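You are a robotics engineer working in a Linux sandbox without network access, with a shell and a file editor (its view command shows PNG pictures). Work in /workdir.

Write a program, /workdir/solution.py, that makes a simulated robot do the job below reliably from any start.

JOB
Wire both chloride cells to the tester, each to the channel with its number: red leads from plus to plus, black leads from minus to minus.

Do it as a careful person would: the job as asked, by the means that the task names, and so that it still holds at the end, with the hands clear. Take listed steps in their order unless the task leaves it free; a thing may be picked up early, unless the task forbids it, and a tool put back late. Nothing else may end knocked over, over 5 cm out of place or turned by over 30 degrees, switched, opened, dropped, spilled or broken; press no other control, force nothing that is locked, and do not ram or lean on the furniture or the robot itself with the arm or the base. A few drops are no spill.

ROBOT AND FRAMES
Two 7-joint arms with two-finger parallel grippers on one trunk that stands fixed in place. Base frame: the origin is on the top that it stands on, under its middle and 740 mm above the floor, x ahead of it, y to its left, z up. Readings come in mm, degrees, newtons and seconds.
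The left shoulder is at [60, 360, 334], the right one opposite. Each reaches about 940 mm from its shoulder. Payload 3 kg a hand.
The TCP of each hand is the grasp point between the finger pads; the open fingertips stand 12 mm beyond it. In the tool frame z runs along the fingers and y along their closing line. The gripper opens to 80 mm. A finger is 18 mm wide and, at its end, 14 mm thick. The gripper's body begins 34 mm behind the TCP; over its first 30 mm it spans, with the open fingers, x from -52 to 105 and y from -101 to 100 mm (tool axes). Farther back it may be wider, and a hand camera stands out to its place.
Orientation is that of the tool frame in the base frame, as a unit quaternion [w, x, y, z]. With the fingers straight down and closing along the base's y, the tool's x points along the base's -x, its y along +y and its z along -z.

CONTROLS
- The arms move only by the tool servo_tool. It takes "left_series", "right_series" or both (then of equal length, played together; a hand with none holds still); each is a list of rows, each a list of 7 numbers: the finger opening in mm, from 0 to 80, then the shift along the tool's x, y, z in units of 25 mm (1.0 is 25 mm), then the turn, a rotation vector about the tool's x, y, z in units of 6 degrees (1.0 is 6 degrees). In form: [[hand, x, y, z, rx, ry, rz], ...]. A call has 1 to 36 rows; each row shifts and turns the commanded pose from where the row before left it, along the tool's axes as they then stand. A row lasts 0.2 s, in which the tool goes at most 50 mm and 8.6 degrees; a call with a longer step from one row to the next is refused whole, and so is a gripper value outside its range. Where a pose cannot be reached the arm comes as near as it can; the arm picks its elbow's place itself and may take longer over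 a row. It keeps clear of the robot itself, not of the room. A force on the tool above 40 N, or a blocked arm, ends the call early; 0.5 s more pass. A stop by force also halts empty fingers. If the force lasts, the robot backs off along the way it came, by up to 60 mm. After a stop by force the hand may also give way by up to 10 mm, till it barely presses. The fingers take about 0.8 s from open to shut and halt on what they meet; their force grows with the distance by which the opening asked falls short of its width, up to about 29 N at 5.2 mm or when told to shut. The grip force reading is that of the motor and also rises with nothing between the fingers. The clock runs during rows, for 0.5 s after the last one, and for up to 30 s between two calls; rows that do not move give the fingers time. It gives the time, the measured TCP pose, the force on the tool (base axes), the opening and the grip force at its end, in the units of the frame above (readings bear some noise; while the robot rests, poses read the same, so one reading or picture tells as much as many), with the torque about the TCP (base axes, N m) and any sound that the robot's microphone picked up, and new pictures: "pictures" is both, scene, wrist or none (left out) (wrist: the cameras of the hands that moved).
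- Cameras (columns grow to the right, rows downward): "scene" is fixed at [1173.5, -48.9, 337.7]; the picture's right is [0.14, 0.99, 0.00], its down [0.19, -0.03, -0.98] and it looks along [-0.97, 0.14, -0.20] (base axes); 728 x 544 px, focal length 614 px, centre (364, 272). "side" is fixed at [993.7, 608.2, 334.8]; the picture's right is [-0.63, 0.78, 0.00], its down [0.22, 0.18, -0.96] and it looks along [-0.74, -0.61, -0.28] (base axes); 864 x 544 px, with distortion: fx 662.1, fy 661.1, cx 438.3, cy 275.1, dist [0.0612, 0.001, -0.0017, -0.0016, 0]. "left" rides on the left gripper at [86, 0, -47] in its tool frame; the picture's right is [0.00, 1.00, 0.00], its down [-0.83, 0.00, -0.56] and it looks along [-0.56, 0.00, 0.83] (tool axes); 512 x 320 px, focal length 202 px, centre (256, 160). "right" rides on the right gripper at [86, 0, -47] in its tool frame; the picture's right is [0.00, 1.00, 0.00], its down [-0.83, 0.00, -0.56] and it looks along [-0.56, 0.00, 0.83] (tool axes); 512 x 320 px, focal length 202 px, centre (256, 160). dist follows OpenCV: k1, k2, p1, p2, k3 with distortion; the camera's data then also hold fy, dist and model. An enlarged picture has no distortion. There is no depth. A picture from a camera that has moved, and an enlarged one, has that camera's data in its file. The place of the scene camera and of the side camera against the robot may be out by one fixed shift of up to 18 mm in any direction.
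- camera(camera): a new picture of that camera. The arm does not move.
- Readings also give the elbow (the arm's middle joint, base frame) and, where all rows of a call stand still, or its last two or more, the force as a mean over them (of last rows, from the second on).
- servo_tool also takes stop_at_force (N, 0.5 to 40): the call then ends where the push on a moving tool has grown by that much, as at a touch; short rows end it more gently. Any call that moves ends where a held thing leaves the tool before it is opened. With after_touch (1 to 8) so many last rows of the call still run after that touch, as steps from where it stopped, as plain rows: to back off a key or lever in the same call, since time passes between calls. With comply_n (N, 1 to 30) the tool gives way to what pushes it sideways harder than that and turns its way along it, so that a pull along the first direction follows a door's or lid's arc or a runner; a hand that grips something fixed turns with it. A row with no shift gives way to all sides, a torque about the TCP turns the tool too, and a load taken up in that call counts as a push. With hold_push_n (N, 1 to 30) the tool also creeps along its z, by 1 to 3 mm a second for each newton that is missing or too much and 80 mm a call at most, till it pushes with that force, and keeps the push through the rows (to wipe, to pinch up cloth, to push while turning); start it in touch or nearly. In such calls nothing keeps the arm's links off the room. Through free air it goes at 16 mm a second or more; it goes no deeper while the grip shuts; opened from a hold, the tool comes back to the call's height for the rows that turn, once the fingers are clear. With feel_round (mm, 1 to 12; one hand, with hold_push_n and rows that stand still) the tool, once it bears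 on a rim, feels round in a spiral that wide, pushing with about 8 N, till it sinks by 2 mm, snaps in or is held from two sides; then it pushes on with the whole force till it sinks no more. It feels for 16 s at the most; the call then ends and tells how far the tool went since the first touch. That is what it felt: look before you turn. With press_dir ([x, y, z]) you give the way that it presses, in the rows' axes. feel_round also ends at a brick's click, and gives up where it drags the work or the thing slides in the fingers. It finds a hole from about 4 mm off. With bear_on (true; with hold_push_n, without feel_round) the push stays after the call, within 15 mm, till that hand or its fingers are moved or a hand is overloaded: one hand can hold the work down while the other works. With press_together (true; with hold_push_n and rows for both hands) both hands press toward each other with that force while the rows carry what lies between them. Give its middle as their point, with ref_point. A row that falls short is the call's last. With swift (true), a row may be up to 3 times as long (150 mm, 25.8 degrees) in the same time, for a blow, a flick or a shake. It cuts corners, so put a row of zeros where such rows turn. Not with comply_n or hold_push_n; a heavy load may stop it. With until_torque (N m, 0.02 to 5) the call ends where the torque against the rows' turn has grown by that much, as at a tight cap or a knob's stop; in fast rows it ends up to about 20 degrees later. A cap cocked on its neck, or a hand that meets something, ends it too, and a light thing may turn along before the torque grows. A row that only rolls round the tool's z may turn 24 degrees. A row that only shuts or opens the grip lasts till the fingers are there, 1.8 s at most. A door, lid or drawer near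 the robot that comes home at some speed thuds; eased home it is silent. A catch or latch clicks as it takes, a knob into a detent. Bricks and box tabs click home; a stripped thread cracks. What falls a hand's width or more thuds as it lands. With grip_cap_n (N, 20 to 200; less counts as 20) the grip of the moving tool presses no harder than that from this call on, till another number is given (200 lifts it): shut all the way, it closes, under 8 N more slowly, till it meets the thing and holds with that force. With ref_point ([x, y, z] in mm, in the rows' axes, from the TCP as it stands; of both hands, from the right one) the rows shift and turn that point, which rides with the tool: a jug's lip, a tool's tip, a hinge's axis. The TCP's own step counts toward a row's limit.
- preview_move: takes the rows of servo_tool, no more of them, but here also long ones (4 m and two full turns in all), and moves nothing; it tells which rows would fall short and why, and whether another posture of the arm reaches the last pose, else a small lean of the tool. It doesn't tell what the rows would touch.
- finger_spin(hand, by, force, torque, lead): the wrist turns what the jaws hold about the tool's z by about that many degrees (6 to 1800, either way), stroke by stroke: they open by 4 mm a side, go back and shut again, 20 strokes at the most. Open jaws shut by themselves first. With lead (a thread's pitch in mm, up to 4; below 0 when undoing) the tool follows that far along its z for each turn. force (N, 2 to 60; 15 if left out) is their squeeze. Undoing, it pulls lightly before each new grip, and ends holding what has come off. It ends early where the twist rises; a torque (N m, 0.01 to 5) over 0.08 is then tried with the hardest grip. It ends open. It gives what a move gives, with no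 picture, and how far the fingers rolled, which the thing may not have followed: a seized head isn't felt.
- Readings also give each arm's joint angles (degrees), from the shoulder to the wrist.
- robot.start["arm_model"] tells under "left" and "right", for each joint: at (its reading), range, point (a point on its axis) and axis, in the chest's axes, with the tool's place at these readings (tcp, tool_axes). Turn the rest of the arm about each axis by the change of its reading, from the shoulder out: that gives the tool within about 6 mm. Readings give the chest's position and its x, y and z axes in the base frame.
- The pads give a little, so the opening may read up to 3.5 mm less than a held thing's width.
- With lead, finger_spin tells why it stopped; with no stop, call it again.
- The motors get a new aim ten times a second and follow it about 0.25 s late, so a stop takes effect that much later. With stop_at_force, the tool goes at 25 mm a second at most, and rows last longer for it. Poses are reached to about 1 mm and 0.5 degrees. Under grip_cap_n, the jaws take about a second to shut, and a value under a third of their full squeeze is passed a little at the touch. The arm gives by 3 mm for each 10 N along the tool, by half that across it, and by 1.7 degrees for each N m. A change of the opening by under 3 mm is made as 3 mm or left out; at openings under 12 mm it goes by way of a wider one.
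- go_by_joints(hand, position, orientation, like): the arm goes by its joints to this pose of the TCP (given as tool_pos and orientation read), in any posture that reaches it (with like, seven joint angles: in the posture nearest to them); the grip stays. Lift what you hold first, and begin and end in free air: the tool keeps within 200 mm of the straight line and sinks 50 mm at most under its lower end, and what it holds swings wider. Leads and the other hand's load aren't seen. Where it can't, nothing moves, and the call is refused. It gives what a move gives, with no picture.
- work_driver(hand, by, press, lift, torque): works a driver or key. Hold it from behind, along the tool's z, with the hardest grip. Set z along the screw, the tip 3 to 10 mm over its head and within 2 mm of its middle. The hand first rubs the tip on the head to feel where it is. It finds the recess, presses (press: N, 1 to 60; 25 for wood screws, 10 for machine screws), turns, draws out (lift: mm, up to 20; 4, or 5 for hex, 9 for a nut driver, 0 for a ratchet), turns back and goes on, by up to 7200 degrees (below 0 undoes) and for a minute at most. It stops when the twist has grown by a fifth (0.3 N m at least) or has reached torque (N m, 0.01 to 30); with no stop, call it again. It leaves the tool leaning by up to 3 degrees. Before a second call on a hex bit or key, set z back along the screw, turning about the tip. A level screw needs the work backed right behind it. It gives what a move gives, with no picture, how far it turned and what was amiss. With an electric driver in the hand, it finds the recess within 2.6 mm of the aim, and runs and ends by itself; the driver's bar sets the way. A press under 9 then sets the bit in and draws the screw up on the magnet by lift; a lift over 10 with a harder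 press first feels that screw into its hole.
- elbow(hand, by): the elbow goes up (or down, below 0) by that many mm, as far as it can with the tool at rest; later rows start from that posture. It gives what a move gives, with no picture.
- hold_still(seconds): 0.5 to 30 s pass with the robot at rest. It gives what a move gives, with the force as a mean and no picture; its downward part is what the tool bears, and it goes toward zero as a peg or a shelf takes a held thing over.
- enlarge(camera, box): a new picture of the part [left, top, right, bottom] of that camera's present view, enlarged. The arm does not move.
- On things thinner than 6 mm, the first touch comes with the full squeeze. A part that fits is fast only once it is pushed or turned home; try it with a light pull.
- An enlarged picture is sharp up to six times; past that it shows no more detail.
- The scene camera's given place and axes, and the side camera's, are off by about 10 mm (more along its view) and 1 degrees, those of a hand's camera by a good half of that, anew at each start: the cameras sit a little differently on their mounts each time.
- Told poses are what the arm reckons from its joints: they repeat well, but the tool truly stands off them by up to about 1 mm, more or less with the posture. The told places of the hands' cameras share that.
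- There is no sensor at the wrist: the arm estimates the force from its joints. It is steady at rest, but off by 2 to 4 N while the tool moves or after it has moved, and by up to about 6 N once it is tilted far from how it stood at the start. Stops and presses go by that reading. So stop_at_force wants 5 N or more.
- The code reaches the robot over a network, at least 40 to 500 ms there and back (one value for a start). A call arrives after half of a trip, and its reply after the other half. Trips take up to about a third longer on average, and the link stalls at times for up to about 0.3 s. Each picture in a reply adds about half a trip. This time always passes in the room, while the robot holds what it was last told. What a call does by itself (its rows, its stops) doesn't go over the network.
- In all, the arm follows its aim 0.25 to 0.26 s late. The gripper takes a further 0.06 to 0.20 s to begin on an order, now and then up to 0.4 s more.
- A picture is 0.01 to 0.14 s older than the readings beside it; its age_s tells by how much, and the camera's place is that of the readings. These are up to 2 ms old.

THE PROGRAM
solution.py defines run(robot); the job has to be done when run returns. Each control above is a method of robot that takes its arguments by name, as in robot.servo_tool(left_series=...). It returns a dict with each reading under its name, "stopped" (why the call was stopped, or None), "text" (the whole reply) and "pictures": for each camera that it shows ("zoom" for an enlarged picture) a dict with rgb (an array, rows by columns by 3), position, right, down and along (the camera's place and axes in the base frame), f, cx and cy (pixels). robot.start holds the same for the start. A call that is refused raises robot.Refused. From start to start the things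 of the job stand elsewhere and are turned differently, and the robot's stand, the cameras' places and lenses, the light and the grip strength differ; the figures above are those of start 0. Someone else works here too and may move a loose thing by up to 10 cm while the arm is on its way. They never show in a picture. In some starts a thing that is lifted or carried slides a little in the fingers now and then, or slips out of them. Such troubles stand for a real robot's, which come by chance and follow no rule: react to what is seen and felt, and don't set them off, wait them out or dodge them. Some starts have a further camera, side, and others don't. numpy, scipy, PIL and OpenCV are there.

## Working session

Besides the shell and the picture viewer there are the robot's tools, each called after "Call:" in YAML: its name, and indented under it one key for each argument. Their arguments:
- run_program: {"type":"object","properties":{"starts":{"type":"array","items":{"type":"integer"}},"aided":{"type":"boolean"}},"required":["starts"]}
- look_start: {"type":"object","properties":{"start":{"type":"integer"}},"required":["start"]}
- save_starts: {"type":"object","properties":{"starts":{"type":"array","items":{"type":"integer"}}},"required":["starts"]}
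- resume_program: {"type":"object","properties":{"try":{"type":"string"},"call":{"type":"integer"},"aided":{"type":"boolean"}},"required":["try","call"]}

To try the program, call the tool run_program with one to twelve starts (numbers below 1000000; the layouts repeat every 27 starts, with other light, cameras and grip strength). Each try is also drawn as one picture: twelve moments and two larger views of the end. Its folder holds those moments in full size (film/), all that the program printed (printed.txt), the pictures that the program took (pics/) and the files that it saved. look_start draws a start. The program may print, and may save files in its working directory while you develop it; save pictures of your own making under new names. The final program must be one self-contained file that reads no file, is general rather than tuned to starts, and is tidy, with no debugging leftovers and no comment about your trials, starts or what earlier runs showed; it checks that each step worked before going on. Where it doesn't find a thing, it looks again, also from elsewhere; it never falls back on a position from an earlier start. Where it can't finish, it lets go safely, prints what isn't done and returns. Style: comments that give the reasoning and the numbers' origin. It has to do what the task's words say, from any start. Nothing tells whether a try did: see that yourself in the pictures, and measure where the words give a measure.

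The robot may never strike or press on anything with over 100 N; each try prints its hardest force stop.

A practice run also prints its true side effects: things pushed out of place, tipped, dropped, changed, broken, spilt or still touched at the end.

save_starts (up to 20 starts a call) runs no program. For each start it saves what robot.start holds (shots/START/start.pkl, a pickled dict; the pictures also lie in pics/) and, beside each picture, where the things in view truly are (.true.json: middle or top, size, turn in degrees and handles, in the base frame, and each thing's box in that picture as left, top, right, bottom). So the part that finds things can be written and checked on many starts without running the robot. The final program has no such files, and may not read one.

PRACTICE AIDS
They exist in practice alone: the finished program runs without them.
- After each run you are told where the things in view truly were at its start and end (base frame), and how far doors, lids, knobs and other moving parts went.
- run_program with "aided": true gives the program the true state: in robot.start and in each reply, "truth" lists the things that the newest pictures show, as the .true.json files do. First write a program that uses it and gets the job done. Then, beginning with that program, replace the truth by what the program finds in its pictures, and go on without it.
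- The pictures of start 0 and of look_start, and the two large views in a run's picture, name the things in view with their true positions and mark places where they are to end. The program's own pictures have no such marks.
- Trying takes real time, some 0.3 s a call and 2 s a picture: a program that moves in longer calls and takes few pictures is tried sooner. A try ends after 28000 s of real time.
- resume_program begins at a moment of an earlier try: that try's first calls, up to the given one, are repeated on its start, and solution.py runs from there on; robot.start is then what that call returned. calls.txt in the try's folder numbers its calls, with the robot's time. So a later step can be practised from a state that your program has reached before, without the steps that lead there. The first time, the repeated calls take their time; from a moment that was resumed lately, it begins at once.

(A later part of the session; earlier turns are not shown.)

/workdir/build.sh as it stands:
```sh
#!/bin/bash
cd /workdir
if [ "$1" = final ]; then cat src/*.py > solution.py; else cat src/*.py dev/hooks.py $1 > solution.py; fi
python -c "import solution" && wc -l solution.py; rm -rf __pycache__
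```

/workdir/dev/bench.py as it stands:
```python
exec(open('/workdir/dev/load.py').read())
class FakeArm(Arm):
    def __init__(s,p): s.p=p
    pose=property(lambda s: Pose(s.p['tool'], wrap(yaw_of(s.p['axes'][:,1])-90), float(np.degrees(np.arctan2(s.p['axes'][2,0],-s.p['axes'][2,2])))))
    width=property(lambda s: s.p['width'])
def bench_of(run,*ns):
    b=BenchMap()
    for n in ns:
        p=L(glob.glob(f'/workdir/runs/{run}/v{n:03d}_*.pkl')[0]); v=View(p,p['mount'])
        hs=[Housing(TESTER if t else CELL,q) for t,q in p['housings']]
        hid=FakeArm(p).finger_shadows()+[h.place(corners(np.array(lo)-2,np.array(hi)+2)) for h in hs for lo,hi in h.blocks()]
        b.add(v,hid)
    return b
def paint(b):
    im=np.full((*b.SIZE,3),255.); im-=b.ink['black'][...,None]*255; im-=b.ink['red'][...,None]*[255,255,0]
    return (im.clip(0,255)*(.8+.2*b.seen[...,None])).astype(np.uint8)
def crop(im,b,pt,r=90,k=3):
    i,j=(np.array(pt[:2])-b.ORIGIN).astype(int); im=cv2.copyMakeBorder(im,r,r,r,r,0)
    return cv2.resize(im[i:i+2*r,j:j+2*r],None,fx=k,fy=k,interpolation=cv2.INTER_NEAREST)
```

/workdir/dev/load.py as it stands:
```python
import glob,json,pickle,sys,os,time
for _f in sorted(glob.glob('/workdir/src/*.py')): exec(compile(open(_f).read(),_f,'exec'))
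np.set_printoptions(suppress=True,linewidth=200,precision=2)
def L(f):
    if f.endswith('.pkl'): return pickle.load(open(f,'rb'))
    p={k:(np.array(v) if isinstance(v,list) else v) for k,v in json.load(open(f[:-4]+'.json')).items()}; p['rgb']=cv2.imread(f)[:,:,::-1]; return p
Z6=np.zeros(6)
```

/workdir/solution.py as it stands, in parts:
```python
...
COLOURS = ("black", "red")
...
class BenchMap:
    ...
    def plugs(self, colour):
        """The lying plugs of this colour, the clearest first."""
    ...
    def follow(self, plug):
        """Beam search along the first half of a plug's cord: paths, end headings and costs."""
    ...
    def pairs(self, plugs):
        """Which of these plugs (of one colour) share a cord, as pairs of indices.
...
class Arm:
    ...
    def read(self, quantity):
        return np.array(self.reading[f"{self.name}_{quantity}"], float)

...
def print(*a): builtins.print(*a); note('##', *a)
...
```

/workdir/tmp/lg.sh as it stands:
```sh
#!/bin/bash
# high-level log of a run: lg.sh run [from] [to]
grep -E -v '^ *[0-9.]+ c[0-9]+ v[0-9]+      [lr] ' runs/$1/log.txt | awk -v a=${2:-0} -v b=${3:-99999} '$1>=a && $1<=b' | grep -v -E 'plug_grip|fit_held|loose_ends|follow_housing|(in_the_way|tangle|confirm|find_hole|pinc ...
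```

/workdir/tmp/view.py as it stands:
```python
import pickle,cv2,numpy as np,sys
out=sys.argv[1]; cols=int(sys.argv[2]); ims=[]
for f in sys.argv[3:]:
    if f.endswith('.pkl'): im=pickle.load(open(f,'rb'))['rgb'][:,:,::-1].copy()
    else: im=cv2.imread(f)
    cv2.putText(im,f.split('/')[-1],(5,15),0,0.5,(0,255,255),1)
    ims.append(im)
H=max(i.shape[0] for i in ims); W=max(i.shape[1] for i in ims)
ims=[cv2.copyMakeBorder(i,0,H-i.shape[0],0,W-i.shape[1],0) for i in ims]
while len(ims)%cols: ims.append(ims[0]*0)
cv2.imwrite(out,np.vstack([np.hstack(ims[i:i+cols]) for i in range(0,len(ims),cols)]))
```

```bash
cd /workdir; cat > tmp/t_port.py <<'E'
exec(open('/workdir/dev/bench.py').read())
for d in sorted(glob.glob('runs/0[12][0-9]_start*')):
    run=d.split('/')[1]
    if run[:3] not in ('018','019','020'): continue
    fs=sorted(glob.glob(d+'/v*_map_bench.pkl'))[:4]
    if len(fs)<4: continue
    b=bench_of(run,*[int(f.split('/')[-1][1:4]) for f in fs]); out=[]
    for c in COLOURS:
        ps=b.plugs(c)[:6]
        for pair in b.pairs(ps):
            lo,hi=sorted((ps[k] for k in pair),key=lambda p:p.front[1])
            out.append((round(b.follow(lo)[1][0]),round(b.follow(hi)[1][0])))
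    print(run,out,'' if all(a>0>c for a,c in out) and len(out)==4 else '<<<<',flush=True)
E
timeout 550 python tmp/t_port.py; ./build.sh; python -c "import ast;ast.parse(open('solution.py').read())"
```

```text
018_start0 [(78, -83), (84, -89), (102, -49), (108, -49)] 
018_start1 [(65, -92), (55, -107), (87, -51), (37, -42)] 
018_start2 [(114, -57), (79, -79), (75, -78), (99, -53)] 
018_start3 [(89, -81), (76, -79), (48, -109), (108, -54)] 
018_start4 [(49, -119), (67, -98), (56, -92), (108, -39)] 
018_start5 [(55, -119), (91, -69), (91, -81), (48, -108)] 
019_start10 [(97, -67), (111, -48), (99, -59), (101, -81)] 
019_start11 [(49, -114), (79, -94), (97, -53), (77, -73)] 
019_start12 [(68, -106), (65, -102), (87, -65), (75, -79)] 
019_start13 [(66, -100), (84, -75), (110, -40), (78, -79)] 
019_start14 [(54, -105), (77, -96), (90, -60), (43, -109)] 
019_start15 [(59, -114), (90, -73), (68, -68), (70, -95)] 
019_start16 [(80, -85), (111, -49), (68, -77), (89, -67)] 
019_start17 [(82, -79), (86, -72), (49, -104), (95, -66)] 
019_start6 [(87, -82), (78, -92), (95, -68), (85, -68)] 
019_start7 [(49, -116), (55, -98), (60, -96), (69, -78)] 
019_start8 [(61, -86), (66, -103), (90, -60), (79, -61)] 
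019_start9 [(78, -79), (61, -108), (65, -91), (44, -33)] 
020_start10 [(91, -71), (118, -49), (90, -61), (102, -85)] 
020_start15 [(50, -120), (90, -68), (77, -67), (72, -103)] 
020_start18 [(76, -97), (92, -73), (67, -90), (86, -75)] 
020_start19 [(84, -75), (108, -55), (49, -119), (66, -74)] 
020_start28 [(71, -103), (60, -105), (92, -61), (46, -53)] 
020_start29 [(107, -45), (86, -85), (74, -78), (92, -54)] 
020_start30 [(89, -74), (81, -90), (50, -108), (114, -53)] 
020_start31 [(61, -93), (40, -129), (56, -90), (109, -39)] 
020_start32 [(54, -119), (85, -74), (51, -110), (78, -79)] 
020_start34 [(45, -120), (59, -110), (61, -89), (49, -92)] 
020_start36 [(59, -109), (86, -87), (70, -99), (34, -14)] 
020_start6 [(91, -83), (77, -101), (84, -78), (89, -57)] 
1843 solution.py
```

Call:
run_program:
  starts: [2,29,56,83,27,54,55,58,61,63,57,60]
  aided: true

```text
start 2: the program ran to its end; ended at 621 s after 307 calls; force stops 0; side effects: none; picture: runs/024_start2/film.png
truly, at the start (base frame, mm): black lead middle [514.0, -317.0, 3.0]; black plug middle [457.0, -426.0, 7.0], turned 122.0 degrees; black plug middle [391.0, -321.0, 7.0], turned 122.0 degrees; red lead middle [538.0, -86.0, 4.0]; red plug middle [468.0, -188.0, 7.0], turned 118.0 degrees; red plug middle [421.0, -83.0, 7.0], turned 121.0 degrees; black lead middle [525.0, 26.0, 3.0]; black plug middle [421.0, -25.0, 7.0], turned 82.0 degrees; black plug middle [419.0, 96.0, 7.0], turned 84.0 degrees; red lead middle [518.0, 262.0, 3.0]; red plug middle [410.0, 205.0, 7.0], turned 88.0 degrees; red plug middle [415.0, 328.0, 7.0], turned 88.0 degrees; chloride cell middle [241.0, -321.0, 72.0], turned 91.0 degrees
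truly, at the end (base frame, mm): black lead middle [416.0, -260.0, 27.0]; black plug middle [319.0, -366.0, 45.0], turned 91.0 degrees; black plug middle [326.0, -149.0, 45.0], turned 90.0 degrees; red lead middle [418.0, -188.0, 22.0]; red plug middle [316.0, -272.0, 45.0], turned 91.0 degrees; red plug middle [326.0, -87.0, 45.0], turned 90.0 degrees; black lead middle [427.0, 67.0, 22.0]; black plug middle [326.0, -13.0, 45.0], turned 90.0 degrees; black plug middle [330.0, 159.0, 45.0], turned 78.0 degrees; red lead middle [434.0, 142.0, 26.0]; red plug middle [327.0, 49.0, 45.0], turned 91.0 degrees; red plug middle [349.0, 252.0, 45.0], turned 78.0 degrees; chloride cell middle [241.0, -321.0, 72.0], turned 91.0 degrees; chloride cell middle [265.0, 221.0, 72.0], turned 79.0 degrees
Both cells are wired to their channels.

start 29: the program ran to its end; ended at 553 s after 329 calls; force stops 0; side effects: none; picture: runs/024_start29/film.png
truly, at the start (base frame, mm): black lead middle [514.0, -317.0, 3.0]; black plug middle [457.0, -426.0, 7.0], turned 122.0 degrees; black plug middle [391.0, -321.0, 7.0], turned 122.0 degrees; red lead middle [538.0, -86.0, 4.0]; red plug middle [468.0, -188.0, 7.0], turned 118.0 degrees; red plug middle [421.0, -83.0, 7.0], turned 121.0 degrees; black lead middle [525.0, 26.0, 3.0]; black plug middle [421.0, -25.0, 7.0], turned 82.0 degrees; black plug middle [419.0, 96.0, 7.0], turned 84.0 degrees; red lead middle [518.0, 262.0, 3.0]; red plug middle [410.0, 205.0, 7.0], turned 88.0 degrees; red plug middle [415.0, 328.0, 7.0], turned 88.0 degrees; chloride cell middle [257.0, 220.0, 72.0], turned 71.0 degrees
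truly, at the end (base frame, mm): black lead middle [416.0, -260.0, 28.0]; black plug middle [318.0, -366.0, 45.0], turned 91.0 degrees; black plug middle [326.0, -149.0, 45.0], turned 90.0 degrees; red lead middle [419.0, -187.0, 23.0]; red plug middle [318.0, -271.0, 45.0], turned 91.0 degrees; red plug middle [326.0, -87.0, 45.0], turned 90.0 degrees; black lead middle [427.0, 67.0, 22.0]; black plug middle [326.0, -13.0, 45.0], turned 90.0 degrees; black plug middle [330.0, 158.0, 45.0], turned 78.0 degrees; red lead middle [434.0, 141.0, 26.0]; red plug middle [326.0, 49.0, 45.0], turned 90.0 degrees; red plug middle [350.0, 251.0, 45.0], turned 78.0 degrees; chloride cell middle [241.0, -321.0, 72.0], turned 91.0 degrees; chloride cell middle [265.0, 220.0, 72.0], turned 78.0 degrees
Both cells are wired to their channels.

start 56: the program ran to its end; ended at 653 s after 338 calls; force stops 0; side effects: none; picture: runs/024_start56/film.png
truly, at the start (base frame, mm): black lead middle [514.0, -317.0, 3.0]; black plug middle [457.0, -426.0, 7.0], turned 122.0 degrees; black plug middle [391.0, -321.0, 7.0], turned 122.0 degrees; red lead middle [538.0, -86.0, 4.0]; red plug middle [468.0, -188.0, 7.0], turned 118.0 degrees; red plug middle [421.0, -83.0, 7.0], turned 121.0 degrees; black lead middle [525.0, 26.0, 3.0]; black plug middle [421.0, -25.0, 7.0], turned 82.0 degrees; black plug middle [419.0, 96.0, 7.0], turned 84.0 degrees; red lead middle [518.0, 262.0, 3.0]; red plug middle [410.0, 205.0, 7.0], turned 88.0 degrees; red plug middle [415.0, 328.0, 7.0], turned 88.0 degrees; chloride cell middle [241.0, -321.0, 72.0], turned 91.0 degrees
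truly, at the end (base frame, mm): black lead middle [415.0, -265.0, 26.0]; black plug middle [318.0, -366.0, 45.0], turned 91.0 degrees; black plug middle [326.0, -149.0, 45.0], turned 90.0 degrees; red lead middle [419.0, -177.0, 23.0]; red plug middle [317.0, -271.0, 45.0], turned 91.0 degrees; red plug middle [326.0, -87.0, 45.0], turned 90.0 degrees; black lead middle [427.0, 65.0, 22.0]; black plug middle [326.0, -13.0, 45.0], turned 89.0 degrees; black plug middle [330.0, 157.0, 45.0], turned 78.0 degrees; red lead middle [434.0, 140.0, 26.0]; red plug middle [326.0, 49.0, 45.0], turned 90.0 degrees; red plug middle [349.0, 250.0, 45.0], turned 78.0 degrees; chloride cell middle [241.0, -321.0, 72.0], turned 91.0 degrees; chloride cell middle [264.0, 220.0, 72.0], turned 78.0 degrees
connect: the right hand was stopped: stopped in row 9 (right hand): the force on the tool changed by as much as was asked; the commanded pose now lies on the row's line, as far along as the tool got
Both cells are wired to their channels.

start 83: the program ran to its end; ended at 636 s after 339 calls; force stops 0; side effects: none; picture: runs/024_start83/film.png
truly, at the start (base frame, mm): black lead middle [514.0, -317.0, 3.0]; black plug middle [457.0, -426.0, 7.0], turned 122.0 degrees; black plug middle [391.0, -321.0, 7.0], turned 122.0 degrees; red lead middle [538.0, -86.0, 4.0]; red plug middle [468.0, -188.0, 7.0], turned 118.0 degrees; red plug middle [421.0, -83.0, 7.0], turned 121.0 degrees; black lead middle [525.0, 26.0, 3.0]; black plug middle [421.0, -25.0, 7.0], turned 82.0 degrees; black plug middle [419.0, 96.0, 7.0], turned 84.0 degrees; red lead middle [518.0, 262.0, 3.0]; red plug middle [410.0, 205.0, 7.0], turned 88.0 degrees; red plug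 middle [415.0, 328.0, 7.0], turned 88.0 degrees; chloride cell middle [241.0, -321.0, 72.0], turned 91.0 degrees; chloride cell middle [257.0, 220.0, 72.0], turned 71.0 degrees
truly, at the end (base frame, mm): black lead middle [415.0, -260.0, 27.0]; black plug middle [318.0, -367.0, 45.0], turned 91.0 degrees; black plug middle [326.0, -149.0, 45.0], turned 90.0 degrees; red lead middle [418.0, -187.0, 22.0]; red plug middle [316.0, -272.0, 45.0], turned 91.0 degrees; red plug middle [326.0, -87.0, 45.0], turned 90.0 degrees; black lead middle [427.0, 68.0, 22.0]; black plug middle [326.0, -13.0, 45.0], turned 90.0 degrees; black plug middle [330.0, 160.0, 45.0], turned 79.0 degrees; red lead middle [434.0, 142.0, 26.0]; red plug middle [327.0, 49.0, 45.0], turned 90.0 degrees; red plug middle [350.0, 253.0, 45.0], turned 79.0 degrees; chloride cell middle [241.0, -321.0, 72.0], turned 91.0 degrees; chloride cell middle [265.0, 222.0, 72.0], turned 79.0 degrees
Both cells are wired to their channels.

start 27: the program ran to its end; ended at 480 s after 289 calls; force stops 0; side effects: none; picture: runs/024_start27/film.png
truly, at the start (base frame, mm): black lead middle [509.0, -234.0, 3.0]; black plug middle [408.0, -304.0, 7.0], turned 94.0 degrees; black plug middle [399.0, -181.0, 7.0], turned 94.0 degrees; red lead middle [492.0, 121.0, 4.0]; red plug middle [425.0, 19.0, 7.0], turned 116.0 degrees; red plug middle [369.0, 129.0, 7.0], turned 117.0 degrees; black lead middle [551.0, 26.0, 3.0]; black plug middle [447.0, -40.0, 7.0], turned 92.0 degrees; black plug middle [443.0, 84.0, 7.0], turned 92.0 degrees; red lead middle [534.0, 419.0, 3.0]; red plug middle [477.0, 310.0, 7.0], turned 122.0 degrees; red plug middle [411.0, 415.0, 7.0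], turned 122.0 degrees; chloride cell middle [235.0, -205.0, 72.0], turned 92.0 degrees
truly, at the end (base frame, mm): black lead middle [413.0, -155.0, 21.0]; black plug middle [313.0, -255.0, 45.0], turned 90.0 degrees; black plug middle [326.0, -49.0, 45.0], turned 90.0 degrees; red lead middle [418.0, -68.0, 22.0]; red plug middle [314.0, -160.0, 45.0], turned 89.0 degrees; red plug middle [327.0, 13.0, 45.0], turned 90.0 degrees; black lead middle [419.0, 179.0, 22.0]; black plug middle [326.0, 87.0, 45.0], turned 90.0 degrees; black plug middle [316.0, 268.0, 45.0], turned 88.0 degrees; red lead middle [416.0, 257.0, 26.0]; red plug middle [326.0, 149.0, 45.0], turned 90.0 degrees; red plug middle [319.0, 363.0, 45.0], turned 88.0 degrees; chloride cell middle [242.0, 318.0, 72.0], turned 88.0 degrees
Both cells are wired to their channels.

start 54: the program ran to its end; ended at 574 s after 297 calls; force stops 1, the hardest at 40 N; side effects: none; picture: runs/024_start54/film.png
truly, at the start (base frame, mm): black lead middle [509.0, -234.0, 3.0]; black plug middle [408.0, -304.0, 7.0], turned 94.0 degrees; black plug middle [399.0, -181.0, 7.0], turned 94.0 degrees; red lead middle [492.0, 121.0, 4.0]; red plug middle [425.0, 19.0, 7.0], turned 116.0 degrees; red plug middle [369.0, 129.0, 7.0], turned 117.0 degrees; black lead middle [551.0, 26.0, 3.0]; black plug middle [447.0, -40.0, 7.0], turned 92.0 degrees; black plug middle [443.0, 84.0, 7.0], turned 92.0 degrees; red lead middle [534.0, 419.0, 3.0]; red plug middle [477.0, 310.0, 7.0], turned 122.0 degrees; red plug middle [411.0, 415.0, 7.0], turned 122.0 degrees; chloride cell middle [235.0, -205.0, 72.0], turned 92.0 degrees; chloride cell middle [242.0, 318.0, 72.0],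 turned 88.0 degrees
truly, at the end (base frame, mm): black lead middle [414.0, -153.0, 22.0]; black plug middle [313.0, -250.0, 45.0], turned 92.0 degrees; black plug middle [326.0, -49.0, 45.0], turned 90.0 degrees; red lead middle [417.0, -63.0, 22.0]; red plug middle [311.0, -155.0, 45.0], turned 91.0 degrees; red plug middle [326.0, 13.0, 45.0], turned 90.0 degrees; black lead middle [419.0, 179.0, 22.0]; black plug middle [326.0, 87.0, 45.0], turned 90.0 degrees; black plug middle [316.0, 268.0, 45.0], turned 88.0 degrees; red lead middle [417.0, 255.0, 27.0]; red plug middle [326.0, 149.0, 45.0], turned 90.0 degrees; red plug middle [320.0, 363.0, 45.0], turned 88.0 degrees; chloride cell middle [242.0, 318.0, 72.0], turned 88.0 degrees
Both cells are wired to their channels.

start 55: the program ran to its end; ended at 684 s after 386 calls; force stops 0; side effects: none; picture: runs/024_start55/film.png
truly, at the start (base frame, mm): black lead middle [470.0, -68.0, 3.0]; black plug middle [349.0, -80.0, 7.0], turned 66.0 degrees; black plug middle [402.0, 39.0, 7.0], turned 60.0 degrees; red lead middle [492.0, 72.0, 4.0]; red plug middle [414.0, -27.0, 7.0], turned 114.0 degrees; red plug middle [370.0, 105.0, 7.0], turned 104.0 degrees; black lead middle [493.0, 255.0, 3.0]; black plug middle [377.0, 215.0, 7.0], turned 78.0 degrees; black plug middle [401.0, 337.0, 7.0], turned 79.0 degrees; red lead middle [607.0, 287.0, -1.0]; red plug middle [494.0, 238.0, 7.0], turned 84.0 degrees; red plug middle [509.0, 359.0, 6.0], turned 84.0 degrees; chloride cell middle [255.0, 415.0, 72.0], turned 80.0 degrees
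truly, at the end (base frame, mm): black lead middle [367.0, -82.0, 24.0]; black plug middle [248.0, -191.0, 45.0], turned 90.0 degrees; black plug middle [326.0, 51.0, 45.0], turned 90.0 degrees; red lead middle [377.0, -7.0, 26.0]; red plug middle [249.0, -96.0, 45.0], turned 90.0 degrees; red plug middle [326.0, 113.0, 45.0], turned 90.0 degrees; black lead middle [425.0, 267.0, 22.0]; black plug middle [326.0, 187.0, 45.0], turned 90.0 degrees; black plug middle [326.0, 359.0, 45.0], turned 82.0 degrees; red lead middle [428.0, 349.0, 26.0]; red plug middle [327.0, 249.0, 45.0], turned 90.0 degrees; red plug middle [339.0, 453.0, 45.0], turned 82.0 degrees; chloride cell middle [256.0, 417.0, 72.0], turned 82.0 degrees
connect: the fingers did not get hold of the lead
connect: the fingers did not get hold of the lead
connect: the fingers did not get hold of the lead
connect: the fingers did not get hold of the lead
connect: the fingers did not get hold of the lead
Both cells are wired to their channels.

start 58: the program ran to its end; ended at 522 s after 301 calls; force stops 0; side effects: none; picture: runs/024_start58/film.png
truly, at the start (base frame, mm): black lead middle [568.0, -349.0, 2.0]; black plug middle [451.0, -387.0, 7.0], turned 77.0 degrees; black plug middle [478.0, -266.0, 7.0], turned 77.0 degrees; red lead middle [526.0, -106.0, 3.0]; red plug middle [466.0, -198.0, 7.0], turned 109.0 degrees; red plug middle [394.0, -101.0, 7.0], turned 113.0 degrees; black lead middle [543.0, -116.0, 4.0]; black plug middle [406.0, -133.0, 7.0], turned 72.0 degrees; black plug middle [493.0, -5.0, 7.0], turned 60.0 degrees; red lead middle [515.0, 124.0, 3.0]; red plug middle [397.0, 91.0, 7.0], turned 75.0 degrees; red plug middle [428.0,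 211.0, 7.0], turned 75.0 degrees; chloride cell middle [258.0, -397.0, 72.0], turned 105.0 degrees; chloride cell middle [207.0, 120.0, 72.0], turned 84.0 degrees
truly, at the end (base frame, mm): black lead middle [434.0, -325.0, 21.0]; black plug middle [346.0, -426.0, 45.0], turned 103.0 degrees; black plug middle [326.0, -249.0, 45.0], turned 90.0 degrees; red lead middle [414.0, -221.0, 28.0]; red plug middle [326.0, -333.0, 45.0], turned 103.0 degrees; red plug middle [327.0, -187.0, 45.0], turned 90.0 degrees; black lead middle [391.0, -46.0, 36.0]; black plug middle [326.0, -113.0, 45.0], turned 90.0 degrees; black plug middle [298.0, 80.0, 45.0], turned 94.0 degrees; red lead middle [397.0, 68.0, 24.0]; red plug middle [326.0, -51.0, 45.0], turned 90.0 degrees; red plug middle [291.0, 175.0, 45.0], turned 95.0 degrees; chloride cell middle [261.0, -397.0, 72.0], turned 103.0 degrees
Both cells are wired to their channels.

start 61: the program ran to its end; ended at 685 s after 335 calls; force stops 0; side effects: none; picture: runs/024_start61/film.png
truly, at the start (base frame, mm): black lead middle [540.0, -200.0, 4.0]; black plug middle [418.0, -213.0, 7.0], turned 65.0 degrees; black plug middle [469.0, -98.0, 7.0], turned 64.0 degrees; red lead middle [504.0, -98.0, 3.0]; red plug middle [393.0, -150.0, 7.0], turned 85.0 degrees; red plug middle [403.0, -26.0, 7.0], turned 82.0 degrees; black lead middle [487.0, 29.0, 3.0]; black plug middle [364.0, 38.0, 7.0], turned 55.0 degrees; black plug middle [435.0, 140.0, 7.0], turned 55.0 degrees; red lead middle [506.0, 292.0, 3.0]; red plug middle [385.0, 272.0, 7.0], turned 69.0 degrees; red plug middle [430.0, 388.0, 7.0], turned 69.0 degrees; chloride cell middle [256.0, 264.0, 72.0], turned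 78.0 degrees
truly, at the end (base frame, mm): black lead middle [423.0, -203.0, 26.0]; black plug middle [333.0, -316.0, 45.0], turned 98.0 degrees; black plug middle [326.0, -99.0, 45.0], turned 90.0 degrees; red lead middle [420.0, -127.0, 23.0]; red plug middle [321.0, -222.0, 45.0], turned 97.0 degrees; red plug middle [327.0, -37.0, 45.0], turned 90.0 degrees; black lead middle [426.0, 114.0, 23.0]; black plug middle [327.0, 37.0, 45.0], turned 90.0 degrees; black plug middle [325.0, 206.0, 45.0], turned 80.0 degrees; red lead middle [430.0, 195.0, 23.0]; red plug middle [326.0, 99.0, 45.0], turned 90.0 degrees; red plug middle [342.0, 299.0, 45.0], turned 80.0 degrees; chloride cell middle [251.0, -279.0, 72.0], turned 97.0 degrees; chloride cell middle [258.0, 266.0, 72.0], turned 80.0 degrees
Both cells are wired to their channels.

start 63: the program ran to its end; ended at 526 s after 308 calls; force stops 0; side effects: none; picture: runs/024_start63/film.png
truly, at the start (base frame, mm): black lead middle [594.0, -264.0, 1.0]; black plug middle [474.0, -283.0, 7.0], turned 69.0 degrees; black plug middle [518.0, -168.0, 7.0], turned 69.0 degrees; red lead middle [519.0, 53.0, 3.0]; red plug middle [406.0, 6.0, 7.0], turned 82.0 degrees; red plug middle [423.0, 129.0, 7.0], turned 82.0 degrees; black lead middle [545.0, 128.0, 4.0]; black plug middle [442.0, 60.0, 7.0], turned 95.0 degrees; black plug middle [436.0, 183.0, 7.0], turned 93.0 degrees; red lead middle [622.0, 332.0, -5.0]; red plug middle [541.0, 241.0, 7.0], turned 108.0 degrees; red plug middle [504.0, 358.0, 6.0], turned 108.0 degrees; chloride cell middle [263.0, 302.0, 72.0], turned 87.0 degrees
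truly, at the end (base frame, mm): black lead middle [411.0, -162.0, 25.0]; black plug middle [311.0, -268.0, 45.0], turned 91.0 degrees; black plug middle [326.0, -49.0, 45.0], turned 90.0 degrees; red lead middle [416.0, -84.0, 24.0]; red plug middle [311.0, -173.0, 45.0], turned 91.0 degrees; red plug middle [327.0, 13.0, 45.0], turned 90.0 degrees; black lead middle [431.0, 163.0, 22.0]; black plug middle [327.0, 87.0, 45.0], turned 90.0 degrees; black plug middle [336.0, 250.0, 45.0], turned 86.0 degrees; red lead middle [431.0, 244.0, 26.0]; red plug middle [327.0, 149.0, 45.0], turned 90.0 degrees; red plug middle [342.0, 345.0, 45.0], turned 86.0 degrees; chloride cell middle [263.0, 302.0, 72.0], turned 87.0 degrees
connect: the left hand was stopped: stopped in row 10 (left hand): the held thing left the tool; the commanded pose is now the measured one
Both cells are wired to their channels.

start 57: the program ran to its end; ended at 493 s after 276 calls; force stops 0; side effects: none; picture: runs/024_start57/film.png
truly, at the start (base frame, mm): black lead middle [551.0, -101.0, 3.0]; black plug middle [451.0, -172.0, 7.0], turned 95.0 degrees; black plug middle [441.0, -49.0, 7.0], turned 95.0 degrees; red lead middle [547.0, 108.0, 4.0]; red plug middle [425.0, 94.0, 7.0], turned 66.0 degrees; red plug middle [475.0, 207.0, 6.0], turned 67.0 degrees; black lead middle [527.0, 219.0, 3.0]; black plug middle [422.0, 155.0, 7.0], turned 90.0 degrees; black plug middle [420.0, 279.0, 7.0], turned 91.0 degrees; red lead middle [563.0, 489.0, 3.0]; red plug middle [502.0, 382.0, 7.0], turned 120.0 degrees; red plug middle [440.0, 490.0, 7.0], turned 120.0 degrees; chloride cell middle [253.0, 407.0, 72.0], turned 106.0 degrees
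truly, at the end (base frame, mm): black lead middle [377.0, -80.0, 24.0]; black plug middle [262.0, -193.0, 45.0], turned 94.0 degrees; black plug middle [327.0, 51.0, 45.0], turned 90.0 degrees; red lead middle [382.0, 0.0, 28.0]; red plug middle [256.0, -98.0, 45.0], turned 94.0 degrees; red plug middle [326.0, 113.0, 45.0], turned 90.0 degrees; black lead middle [424.0, 290.0, 21.0]; black plug middle [326.0, 187.0, 45.0], turned 90.0 degrees; black plug middle [338.0, 380.0, 45.0], turned 105.0 degrees; red lead middle [409.0, 371.0, 30.0]; red plug middle [327.0, 249.0, 45.0], turned 91.0 degrees; red plug middle [314.0, 472.0, 45.0], turned 105.0 degrees; chloride cell middle [253.0, 406.0, 72.0], turned 105.0 degrees
Both cells are wired to their channels.

start 60: the program ran to its end; ended at 501 s after 307 calls; force stops 0; side effects: none; picture: runs/024_start60/film.png
truly, at the start (base frame, mm): black lead middle [492.0, -128.0, 3.0]; black plug middle [377.0, -171.0, 7.0], turned 80.0 degrees; black plug middle [398.0, -49.0, 7.0], turned 80.0 degrees; red lead middle [524.0, -35.0, 4.0]; red plug middle [438.0, -122.0, 6.0], turned 106.0 degrees; red plug middle [405.0, -3.0, 7.0], turned 105.0 degrees; black lead middle [498.0, 188.0, 3.0]; black plug middle [403.0, 110.0, 7.0], turned 99.0 degrees; black plug middle [383.0, 232.0, 7.0], turned 99.0 degrees; red lead middle [461.0, 393.0, 3.0]; red plug middle [367.0, 315.0, 7.0], turned 99.0 degrees; red plug middle [347.0, 438.0, 7.0], turned 99.0 degrees; chloride cell middle [237.0, 314.0, 72.0], turned 78.0 degrees; chloride cell middle [235.0, -226.0, 72.0], turned 95.0 degrees
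truly, at the end (base frame, mm): black lead middle [412.0, -162.0, 25.0]; black plug middle [316.0, -271.0, 45.0], turned 93.0 degrees; black plug middle [326.0, -49.0, 45.0], turned 90.0 degrees; red lead middle [417.0, -84.0, 25.0]; red plug middle [313.0, -177.0, 45.0], turned 92.0 degrees; red plug middle [326.0, 13.0, 45.0], turned 90.0 degrees; black lead middle [420.0, 174.0, 23.0]; black plug middle [326.0, 87.0, 45.0], turned 90.0 degrees; black plug middle [317.0, 263.0, 45.0], turned 86.0 degrees; red lead middle [419.0, 253.0, 25.0]; red plug middle [326.0, 149.0, 45.0], turned 90.0 degrees; red plug middle [323.0, 358.0, 45.0], turned 86.0 degrees; chloride cell middle [244.0, 316.0, 72.0], turned 86.0 degrees; chloride cell middle [238.0, -227.0, 72.0], turned 92.0 degrees
Both cells are wired to their channels.
```

```bash
cd /workdir; tmp/lg.sh 024_start55 80 9999 190 | grep -v -E 'choose|line_up' | head -70; grep 'limit at' runs/024_start54/log.txt | cut -c1-200
```

```text
  89.3 c50 v20 drag [H[220.  -81.9  23.9], H[ 225.6 -148.3   -0.1]] -> None
  92.1 c52 v21 find_lead [Wire(cell 1 minus)] -> [, [Plug(b [336.8 -75.4] -24 s1.00), Plug(b [393.5  44. ] -30 s0.95)]]
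  92.1 c52 v21 tangle [, Plug(b [393.5  44. ] -30 s0.95)] -> X(red on top at [471.4  -1.4])
  92.1 c52 v21 tangle [, Plug(b [393.5  44. ] -30 s0.95)] -> X(red on top at [471.4  -1.4])
  97.7 c54 v22 hover_look [, Plug(b [336.8 -75.4] -24 s1.00)] -> [Plug(b [337.2 -76.5] -25 s1.00), True]
 136.8 c76 v27 find_lead [Wire(cell 1 minus)] -> [, [Plug(b [407.   57.5] -60 s0.99)]]
 136.8 c76 v27 tangle [, Plug(b [407.   57.5] -60 s0.99)] -> X(red on top at [442.3 -16.8])
 136.8 c76 v27 in_the_way [, Wire(cell 1 minus), channel 1 minus] -> Plug(r [396.8 -37.6] 24 s1.00)
 140.1 c78 v28 find_lead [Wire(cell 1 plus)] -> [, [Plug(r [357.8 103.4] 12 s1.00), Plug(r [396.8 -37.6] 24 s1.00)]]
 140.1 c78 v28 tangle [, Plug(r [396.8 -37.6] 24 s1.00)] -> X(red on top at [444.3 -16.5])
 140.1 c78 v28 tangle [, Plug(r [396.8 -37.6] 24 s1.00)] -> X(red on top at [444.3 -16.5])
 145.9 c80 v29 hover_look [, Plug(r [396.8 -37.6] 24 s1.00)] -> [Plug(r [398.6 -36.4] 20 s1.00), True]
 145.9 c80 v29 tangle [, Plug(r [398.6 -36.4] 20 s1.00)] -> X(red on top at [443.6 -19.6])
 183.6 c101 v34 find_lead [Wire(cell 1 minus)] -> [, [Plug(b [407.4  57.2] -78 s0.98)]]
 183.6 c101 v34 tangle [, Plug(b [407.4  57.2] -78 s0.98)] -> X(red on top at [440.2 -53.8])
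 187.7 c103 v35 hover_look [, Plug(b [407.4  57.2] -78 s0.98)] -> [Plug(b [405.2  51.6] -76 s1.00), True]
 187.7 c103 v35 tangle [, Plug(b [405.2  51.6] -76 s1.00)] -> X(red on top at [437.8 -50.9])
 190.8 c105 v36 hover_look [, Plug(r [359.4 110.5] -42 s1.00)] -> [Plug(r [360.  109.7] -40 s1.00), True]
 190.8 c105 v36 tug_grip [, Wire(cell 1 plus), Plug(r [360.  109.7] -40 s1.00)] -> Grip(Pose([374.5  97.7  15. ] y-25 l40) b18 y0 p0)
 190.8 c105 v36 free_place [, Wire(cell 1 plus), [405.2  51.6   6.5], Grip(Pose([374.5  97.7  15. ] y-25 l40) b18 y0 p0), ] -> Pose([470.8   9.6  15. ] y0 l40)
 212.2 c112 v36 lift_off [, X(red on top at [437.8 -50.9])] -> None
 214.2 c114 v37 find_lead [Wire(cell 1 minus)] -> [, [Plug(b [407.4  53.2] -78 s1.00)]]
 218.2 c116 v38 hover_look [, Plug(b [407.4  53.2] -78 s1.00)] -> [Plug(b [405.   51.2] -75 s1.00), True]
 260.7 c141 v44 find_lead [Wire(cell 1 plus)] -> [, [Plug(r [449.4  24.5] -42 s0.99)]]
 264.2 c143 v45 hover_look [, Plug(r [449.4  24.5] -42 s0.99)] -> [Plug(r [450.9  23.2] -43 s1.00), True]
 322.2 c176 v52 drag [H[320.2 404.3 -10.4], H[320.7 407.7  -7.4]] -> None
 324.5 c178 v53 find_lead [Wire(channel 2 minus)] -> [, [Plug(b [363.8 219.6] -12 s0.98), Plug(b [393.8 337.6] -12 s0.94)]]
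 324.5 c178 v53 tangle [, Plug(b [363.8 219.6] -12 s0.98)] -> X(red on top at [544.2 231.7])
 324.5 c178 v53 tangle [, Plug(b [363.8 219.6] -12 s0.98)] -> X(red on top at [544.2 231.7])
 329.5 c180 v54 hover_look [, Plug(b [363.8 219.6] -12 s0.98)] -> [Plug(b [366.9 217.8] -12 s1.00), True]
 329.5 c180 v54 tangle [, Plug(b [366.9 217.8] -12 s1.00)] -> X(red on top at [544.2 231.7])
 367.4 c205 v59 find_lead [Wire(channel 2 minus)] -> [, [Plug(b [391.8 339.6] -12 s0.98)]]
 367.4 c205 v59 tangle [, Plug(b [391.8 339.6] -12 s0.98)] -> X(red on top at [514.3 227.5])
 367.4 c205 v59 in_the_way [, Wire(channel 2 minus), cell 2 minus] -> Plug(r [471.6 232.1] -6 s0.99)
 370.1 c207 v60 find_lead [Wire(channel 2 plus)] -> [, [Plug(r [471.6 232.1] -6 s1.00), Plug(r [501.6 360.1] -6 s0.98)]]
 370.1 c207 v60 tangle [, Plug(r [471.6 232.1] -6 s1.00)] -> X(red on top at [512.3 227.5])
 370.1 c207 v60 tangle [, Plug(r [471.6 232.1] -6 s1.00)] -> X(red on top at [512.3 227.5])
 374.5 c209 v61 hover_look [, Plug(r [501.6 360.1] -6 s0.98)] -> [Plug(r [499.6 358.2] -5 s1.00), True]
 411.5 c229 v66 find_lead [Wire(channel 2 minus)] -> [, [Plug(b [393.8 339.6] -12 s0.96)]]
 411.5 c229 v66 tangle [, Plug(b [393.8 339.6] -12 s0.96)] -> X(red on top at [522.4 275.4])
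 411.5 c229 v66 in_the_way [, Wire(channel 2 minus), cell 2 minus] -> Plug(r [477.7 210.4] 54 s1.00)
 411.5 c229 v66 in_the_way [, Wire(channel 2 plus), channel 2 plus] -> Plug(b [393.8 339.6] -12 s0.96)
 415.4 c231 v67 hover_look [, Plug(r [477.7 210.4] 54 s1.00)] -> [Plug(r [478.7 209.4] 55 s1.00), True]
 415.4 c231 v67 tangle [, Plug(r [478.7 209.4] 55 s1.00)] -> X(red on top at [521.6 273.3])
 417.7 c233 v68 hover_look [, Plug(r [478.7 209.4] 55 s1.00)] -> [Plug(r [478.5 209.2] 55 s1.00), True]
 417.7 c233 v68 tug_grip [, Wire(channel 2 plus), Plug(r [478.5 209.2] 55 s1.00)] -> Grip(Pose([467.5 197.   14.4] y55 l20) b-12 y0 p0)
 417.7 c233 v68 free_place [, Wire(channel 2 plus), [393.8 339.6   6.5], Grip(Pose([467.5 197.   14.4] y55 l20) b-12 y0 p0), ] -> Pose([435.6 381.6  14.4] y0 l20)
 425.6 c237 v68 pinch [Pose([467.5 197.   14.4] y55 l20)] !! the fingers did not get hold of the lead
 425.6 c237 v68 lift_off [, X(red on top at [521.6 273.3])] !! the fingers did not get hold of the lead
 425.6 c237 v68 tug [, Wire(channel 2 plus), Plug(r [478.7 209.4] 55 s1.00)] !! the fingers did not get hold of the lead
 425.6 c237 v68 ## connect: the fingers did not get hold of the lead
 431.3 c241 v70 find_lead [Wire(channel 2 minus)] -> [, [Plug(b [391.8 339.6] -12 s0.95)]]
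 431.3 c241 v70 tangle [, Plug(b [391.8 339.6] -12 s0.95)] -> X(red on top at [519.  280.3])
 431.3 c241 v70 in_the_way [, Wire(channel 2 minus), cell 2 minus] -> Plug(r [477.  207.5] 60 s1.00)
 431.3 c241 v70 in_the_way [, Wire(channel 2 plus), channel 2 plus] -> Plug(b [391.8 339.6] -12 s0.95)
 435.3 c243 v71 hover_look [, Plug(r [477.  207.5] 60 s1.00)] -> [Plug(r [479.  209.3] 58 s1.00), True]
 435.3 c243 v71 tangle [, Plug(r [479.  209.3] 58 s1.00)] -> X(red on top at [517.3 273.7])
 437.6 c245 v72 hover_look [, Plug(r [479.  209.3] 58 s1.00)] -> [Plug(r [478.8 209. ] 58 s1.00), True]
 437.6 c245 v72 tug_grip [, Wire(channel 2 plus), Plug(r [478.8 209. ] 58 s1.00)] -> Grip(Pose([474.1 197.8  12. ] y58 l0) b-12 y-0 p0)
 437.6 c245 v72 free_place [, Wire(channel 2 plus), [391.8 339.6   6.5], Grip(Pose([474.1 197.8  12. ] y58 l0) b-12 y-0 p0), ] -> Pose([454.  367.6  12. ] y-0 l0)
 445.9 c249 v72 pinch [Pose([474.1 197.8  12. ] y58 l0)] !! the fingers did not get hold of the lead
 445.9 c249 v72 lift_off [, X(red on top at [517.3 273.7])] !! the fingers did not get hold of the lead
 445.9 c249 v72 tug [, Wire(channel 2 plus), Plug(r [479.  209.3] 58 s1.00)] !! the fingers did not get hold of the lead
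 445.9 c249 v72 ## connect: the fingers did not get hold of the lead
 451.9 c253 v74 find_lead [Wire(channel 2 minus)] -> [, [Plug(b [392.2 341.1] -18 s0.94)]]
 451.9 c253 v74 tangle [, Plug(b [392.2 341.1] -18 s0.94)] -> X(red on top at [515.5 274.2])
 451.9 c253 v74 in_the_way [, Wire(channel 2 minus), cell 2 minus] -> Plug(r [477.  207.5] 60 s1.00)
 451.9 c253 v74 in_the_way [, Wire(channel 2 plus), channel 2 plus] -> Plug(b [392.2 341.1] -18 s0.94)
 456.1 c255 v75 hover_look [, Plug(r [477.  207.5] 60 s1.00)] -> [Plug(r [478.6 209. ] 59 s1.00), True]
 456.1 c255 v75 tangle [, Plug(r [478.6 209. ] 59 s1.00)] -> X(red on top at [517.1 273.4])
 308.8 c160 v49      l nudge<pinch 8 [478.8  -3.8  14.8] y91.2 l39.9 w24.5 F [-0.5  1.1  3.3] stopped in row 7 (left hand): the force on the tool passed its limit at 40 N (the readings are from after 
```

```bash
cd /workdir; tmp/lg.sh 024_start55 456 9999 170 | grep -v -E 'choose|line_up|tangle|in_the_way|##|lift_off|^.{17}tug \[' | head -40; grep -E 'pinch' runs/024_start55/log.txt | awk '$1>415' | cut -c1-130 | grep -E 'nudge|grip<' | head -20; python tmp/view.py tmp/o.png 3 runs/024_start55/v0{53,59,66,68,72,76}_*.pkl
```

```text
 456.1 c255 v75 hover_look [, Plug(r [477.  207.5] 60 s1.00)] -> [Plug(r [478.6 209. ] 59 s1.00), True]
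 458.3 c257 v76 hover_look [, Plug(r [478.6 209. ] 59 s1.00)] -> [Plug(r [478.6 209.4] 59 s1.00), True]
 458.3 c257 v76 tug_grip [, Wire(channel 2 plus), Plug(r [478.6 209.4] 59 s1.00)] -> Grip(Pose([491.9 227.4  14.4] y89 l20) b26 y-0 p0)
 458.3 c257 v76 free_place [, Wire(channel 2 plus), [392.2 341.1   6.5], Grip(Pose([491.9 227.4  14.4] y89 l20) b26 y-0 p0), ] -> Pose([445.6 397.1  14.4] y-0 l20)
 466.1 c261 v76 pinch [Pose([491.9 227.4  14.4] y89 l20)] !! the fingers did not get hold of the lead
 466.1 c261 v76 tug [, Wire(channel 2 plus), Plug(r [478.6 209. ] 59 s1.00)] !! the fingers did not get hold of the lead
 472.6 c265 v78 find_lead [Wire(channel 2 minus)] -> [, [Plug(b [392.2 341.1] -18 s0.94)]]
 476.6 c267 v79 hover_look [, Plug(r [479.  209.5] 60 s1.00)] -> [Plug(r [479.7 208.7] 60 s1.00), True]
 478.9 c269 v80 hover_look [, Plug(r [479.7 208.7] 60 s1.00)] -> [Plug(r [479.9 208.7] 60 s1.00), True]
 478.9 c269 v80 tug_grip [, Wire(channel 2 plus), Plug(r [479.9 208.7] 60 s1.00)] -> Grip(Pose([492.7 235.7  14.4] y-90 l20) b26 y-90 p0)
 478.9 c269 v80 free_place [, Wire(channel 2 plus), [392.2 341.1   6.5], Grip(Pose([492.7 235.7  14.4] y-90 l20) b26 y-90 p0), ] -> Pose([450.  401.5  14.4] y-90 l20)
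 490.6 c273 v80 pinch [Pose([492.7 235.7  14.4] y-90 l20)] !! the fingers did not get hold of the lead
 490.6 c273 v80 tug [, Wire(channel 2 plus), Plug(r [479.7 208.7] 60 s1.00)] !! the fingers did not get hold of the lead
 497.3 c277 v82 find_lead [Wire(channel 2 minus)] -> [, [Plug(b [392.2 341.1] -18 s0.95)]]
 501.4 c279 v83 hover_look [, Plug(r [479.  209.5] 60 s1.00)] -> [Plug(r [479.5 208.5] 61 s1.00), True]
 503.6 c281 v84 hover_look [, Plug(r [479.5 208.5] 61 s1.00)] -> [Plug(r [479.6 208.6] 61 s1.00), True]
 503.6 c281 v84 tug_grip [, Wire(channel 2 plus), Plug(r [479.6 208.6] 61 s1.00)] -> Grip(Pose([488.5 220.   14.4] y91 l20) b18 y-0 p0)
 503.6 c281 v84 free_place [, Wire(channel 2 plus), [392.2 341.1   6.5], Grip(Pose([488.5 220.   14.4] y91 l20) b18 y-0 p0), ] -> Pose([437.6 397.1  14.4] y-0 l20)
 511.5 c285 v84 pinch [Pose([488.5 220.   14.4] y91 l20)] !! the fingers did not get hold of the lead
 511.5 c285 v84 tug [, Wire(channel 2 plus), Plug(r [479.5 208.5] 61 s1.00)] !! the fingers did not get hold of the lead
 518.8 c289 v86 find_lead [Wire(channel 2 minus)] -> [, [Plug(b [392.2 341.1] -18 s0.95)]]
 522.0 c291 v87 hover_look [, Plug(b [392.2 341.1] -18 s0.95)] -> [Plug(b [391.5 342.2] -16 s1.00), True]
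 555.6 c313 v93 find_lead [Wire(channel 2 plus)] -> [, [Plug(r [445.7 236.4] 54 s1.00)]]
 559.2 c315 v94 hover_look [, Plug(r [445.7 236.4] 54 s1.00)] -> [Plug(r [447.9 238. ] 52 s1.00), True]
 559.2 c315 v94 tug_grip [, Wire(channel 2 plus), Plug(r [447.9 238. ] 52 s1.00)] -> Grip(Pose([493.  299.2  14.4] y50 l20) b80 y0 p88)
 559.2 c315 v94 free_place [, Wire(channel 2 plus), [447.9 249.5], Grip(Pose([493.  299.2  14.4] y50 l20) b80 y0 p88), ] -> Pose([527.6 389.5  14.4] y0 l20)
 581.8 c323 v94 tug [, Wire(channel 2 plus), Plug(r [447.9 238. ] 52 s1.00)] -> None
 583.9 c325 v95 find_lead [Wire(channel 2 plus)] -> [, [Plug(r [442.8 346.4] 24 s1.00)]]
 586.7 c327 v96 hover_look [, Plug(r [442.8 346.4] 24 s1.00)] -> [Plug(r [444.3 348.1] 20 s1.00), True]
 586.7 c327 v96 tug_grip [, Wire(channel 2 plus), Plug(r [444.3 348.1] 20 s1.00)] -> Grip(Pose([457.1 352.8  14.4] y20 l20) b18 y-0 p26)
 586.7 c327 v96 free_place [, Wire(channel 2 plus), [444.3 249.5], Grip(Pose([457.1 352.8  14.4] y20 l20) b18 y-0 p26), ] -> Pose([535.6 319.5  14.4] y-0 l20)
 607.4 c335 v96 tug [, Wire(channel 2 plus), Plug(r [444.3 348.1] 20 s1.00)] -> None
 609.4 c337 v97 find_lead [Wire(channel 2 plus)] -> [, [Plug(r [525.4 308.5] 42 s1.00)]]
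 612.6 c339 v98 hover_look [, Plug(r [525.4 308.5] 42 s1.00)] -> [Plug(r [526.9 308.4] 43 s1.00), True]
 679.9 c385 v118 put_back [H[ 237.8 -143.    -0.4]] -> None
 679.9 c385 v118 put_back [H[322.6 408.4  -8.3]] -> None
 679.9 c385 v118 work [] -> []
 422.4 c235 v68      l nudge<pinch 8 [467.7 196.5  19.1] y55.4 l19.9 w12.2 F [-1.8  0.3  2.5] stopped in row 6 (left hand): the fo
 424.1 c236 v68      l grip<let_go<pinch 3 [466.  196.5  18.7] y55.4 l20.0 w23.5 F [-5.8  1.   4.5]  
 442.9 c247 v72      l nudge<pinch 7 [474.5 197.   16.8] y57.8 l0.2 w12.2 F [1.2 3.  1.4] stopped in row 6 (left hand): the force 
 444.3 c248 v72      l grip<let_go<pinch 3 [473.6 198.   17.2] y57.8 l-0.3 w24.1 F [-1.7  2.3 -0.2]  
 463.4 c259 v76      l nudge<pinch 8 [491.3 228.1  20.6] y89.3 l19.6 w23.8 F [-0.9  2.2  0.4] stopped in row 5 (left hand): the fo
 464.6 c260 v76      l grip<let_go<pinch 3 [491.4 228.   20.6] y89.3 l19.6 w23.8 F [-0.8  2.   0. ]  
 487.9 c271 v80      l nudge<pinch 8 [493.3 235.6  18.5] y-89.7 l20.1 w24.4 F [-0.2  4.2  1. ] stopped in row 6 (left hand): the f
 489.2 c272 v80      l grip<let_go<pinch 3 [493.2 235.6  18.5] y-89.7 l20.1 w24.4 F [0.3 4.3 1.1]  
 508.8 c283 v84      l nudge<pinch 7 [488.3 219.8  20.3] y90.7 l20.0 w24.1 F [-1.1  1.6  0.9] stopped in row 4 (left hand): the fo
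 510.1 c284 v84      l grip<let_go<pinch 3 [488.4 219.8  20.4] y90.6 l20.1 w24.1 F [-1.2  1.4  0.9]  
 526.6 c293 v87      l nudge<pinch 8 [415.7 335.1  15.9] y-16.7 l40.0 w23.8 F [-0.6  4.1  1.8] stopped in row 7 (left hand): the f
 528.1 c294 v87      l grip<pinch 3 [415.7 335.1  15.9] y-16.7 l40.0 w11.6 F [-1.3  3.9  1.7]  
 564.5 c317 v94      l nudge<pinch 7 [493.6 299.4  15.5] y49.5 l20.3 w24.1 F [0.  1.8 1. ] stopped in row 6 (left hand): the force
 566.2 c318 v94      l grip<pinch 3 [493.6 299.4  15.5] y49.5 l20.3 w2.3 F [0.  1.4 0.3]  
 592.1 c329 v96      l nudge<pinch 8 [457.1 352.5  15.3] y19.8 l19.8 w24.1 F [-2.1  2.1 -1.4] stopped in row 7 (left hand): the fo
 593.6 c330 v96      l grip<pinch 3 [457.1 352.5  15.3] y19.8 l19.6 w11.0 F [-2.2  2.2 -1.8]  
 616.9 c341 v98      l nudge<pinch 8 [545.7 325.3  16.1] y43.1 l40.2 w24.1 F [-0.3  3.1  0.8] stopped in row 7 (left hand): the fo
 618.6 c342 v98      l grip<pinch 3 [545.7 325.3  16.1] y43.0 l40.2 w11.0 F [-0.2  3.1  0. ]  
```

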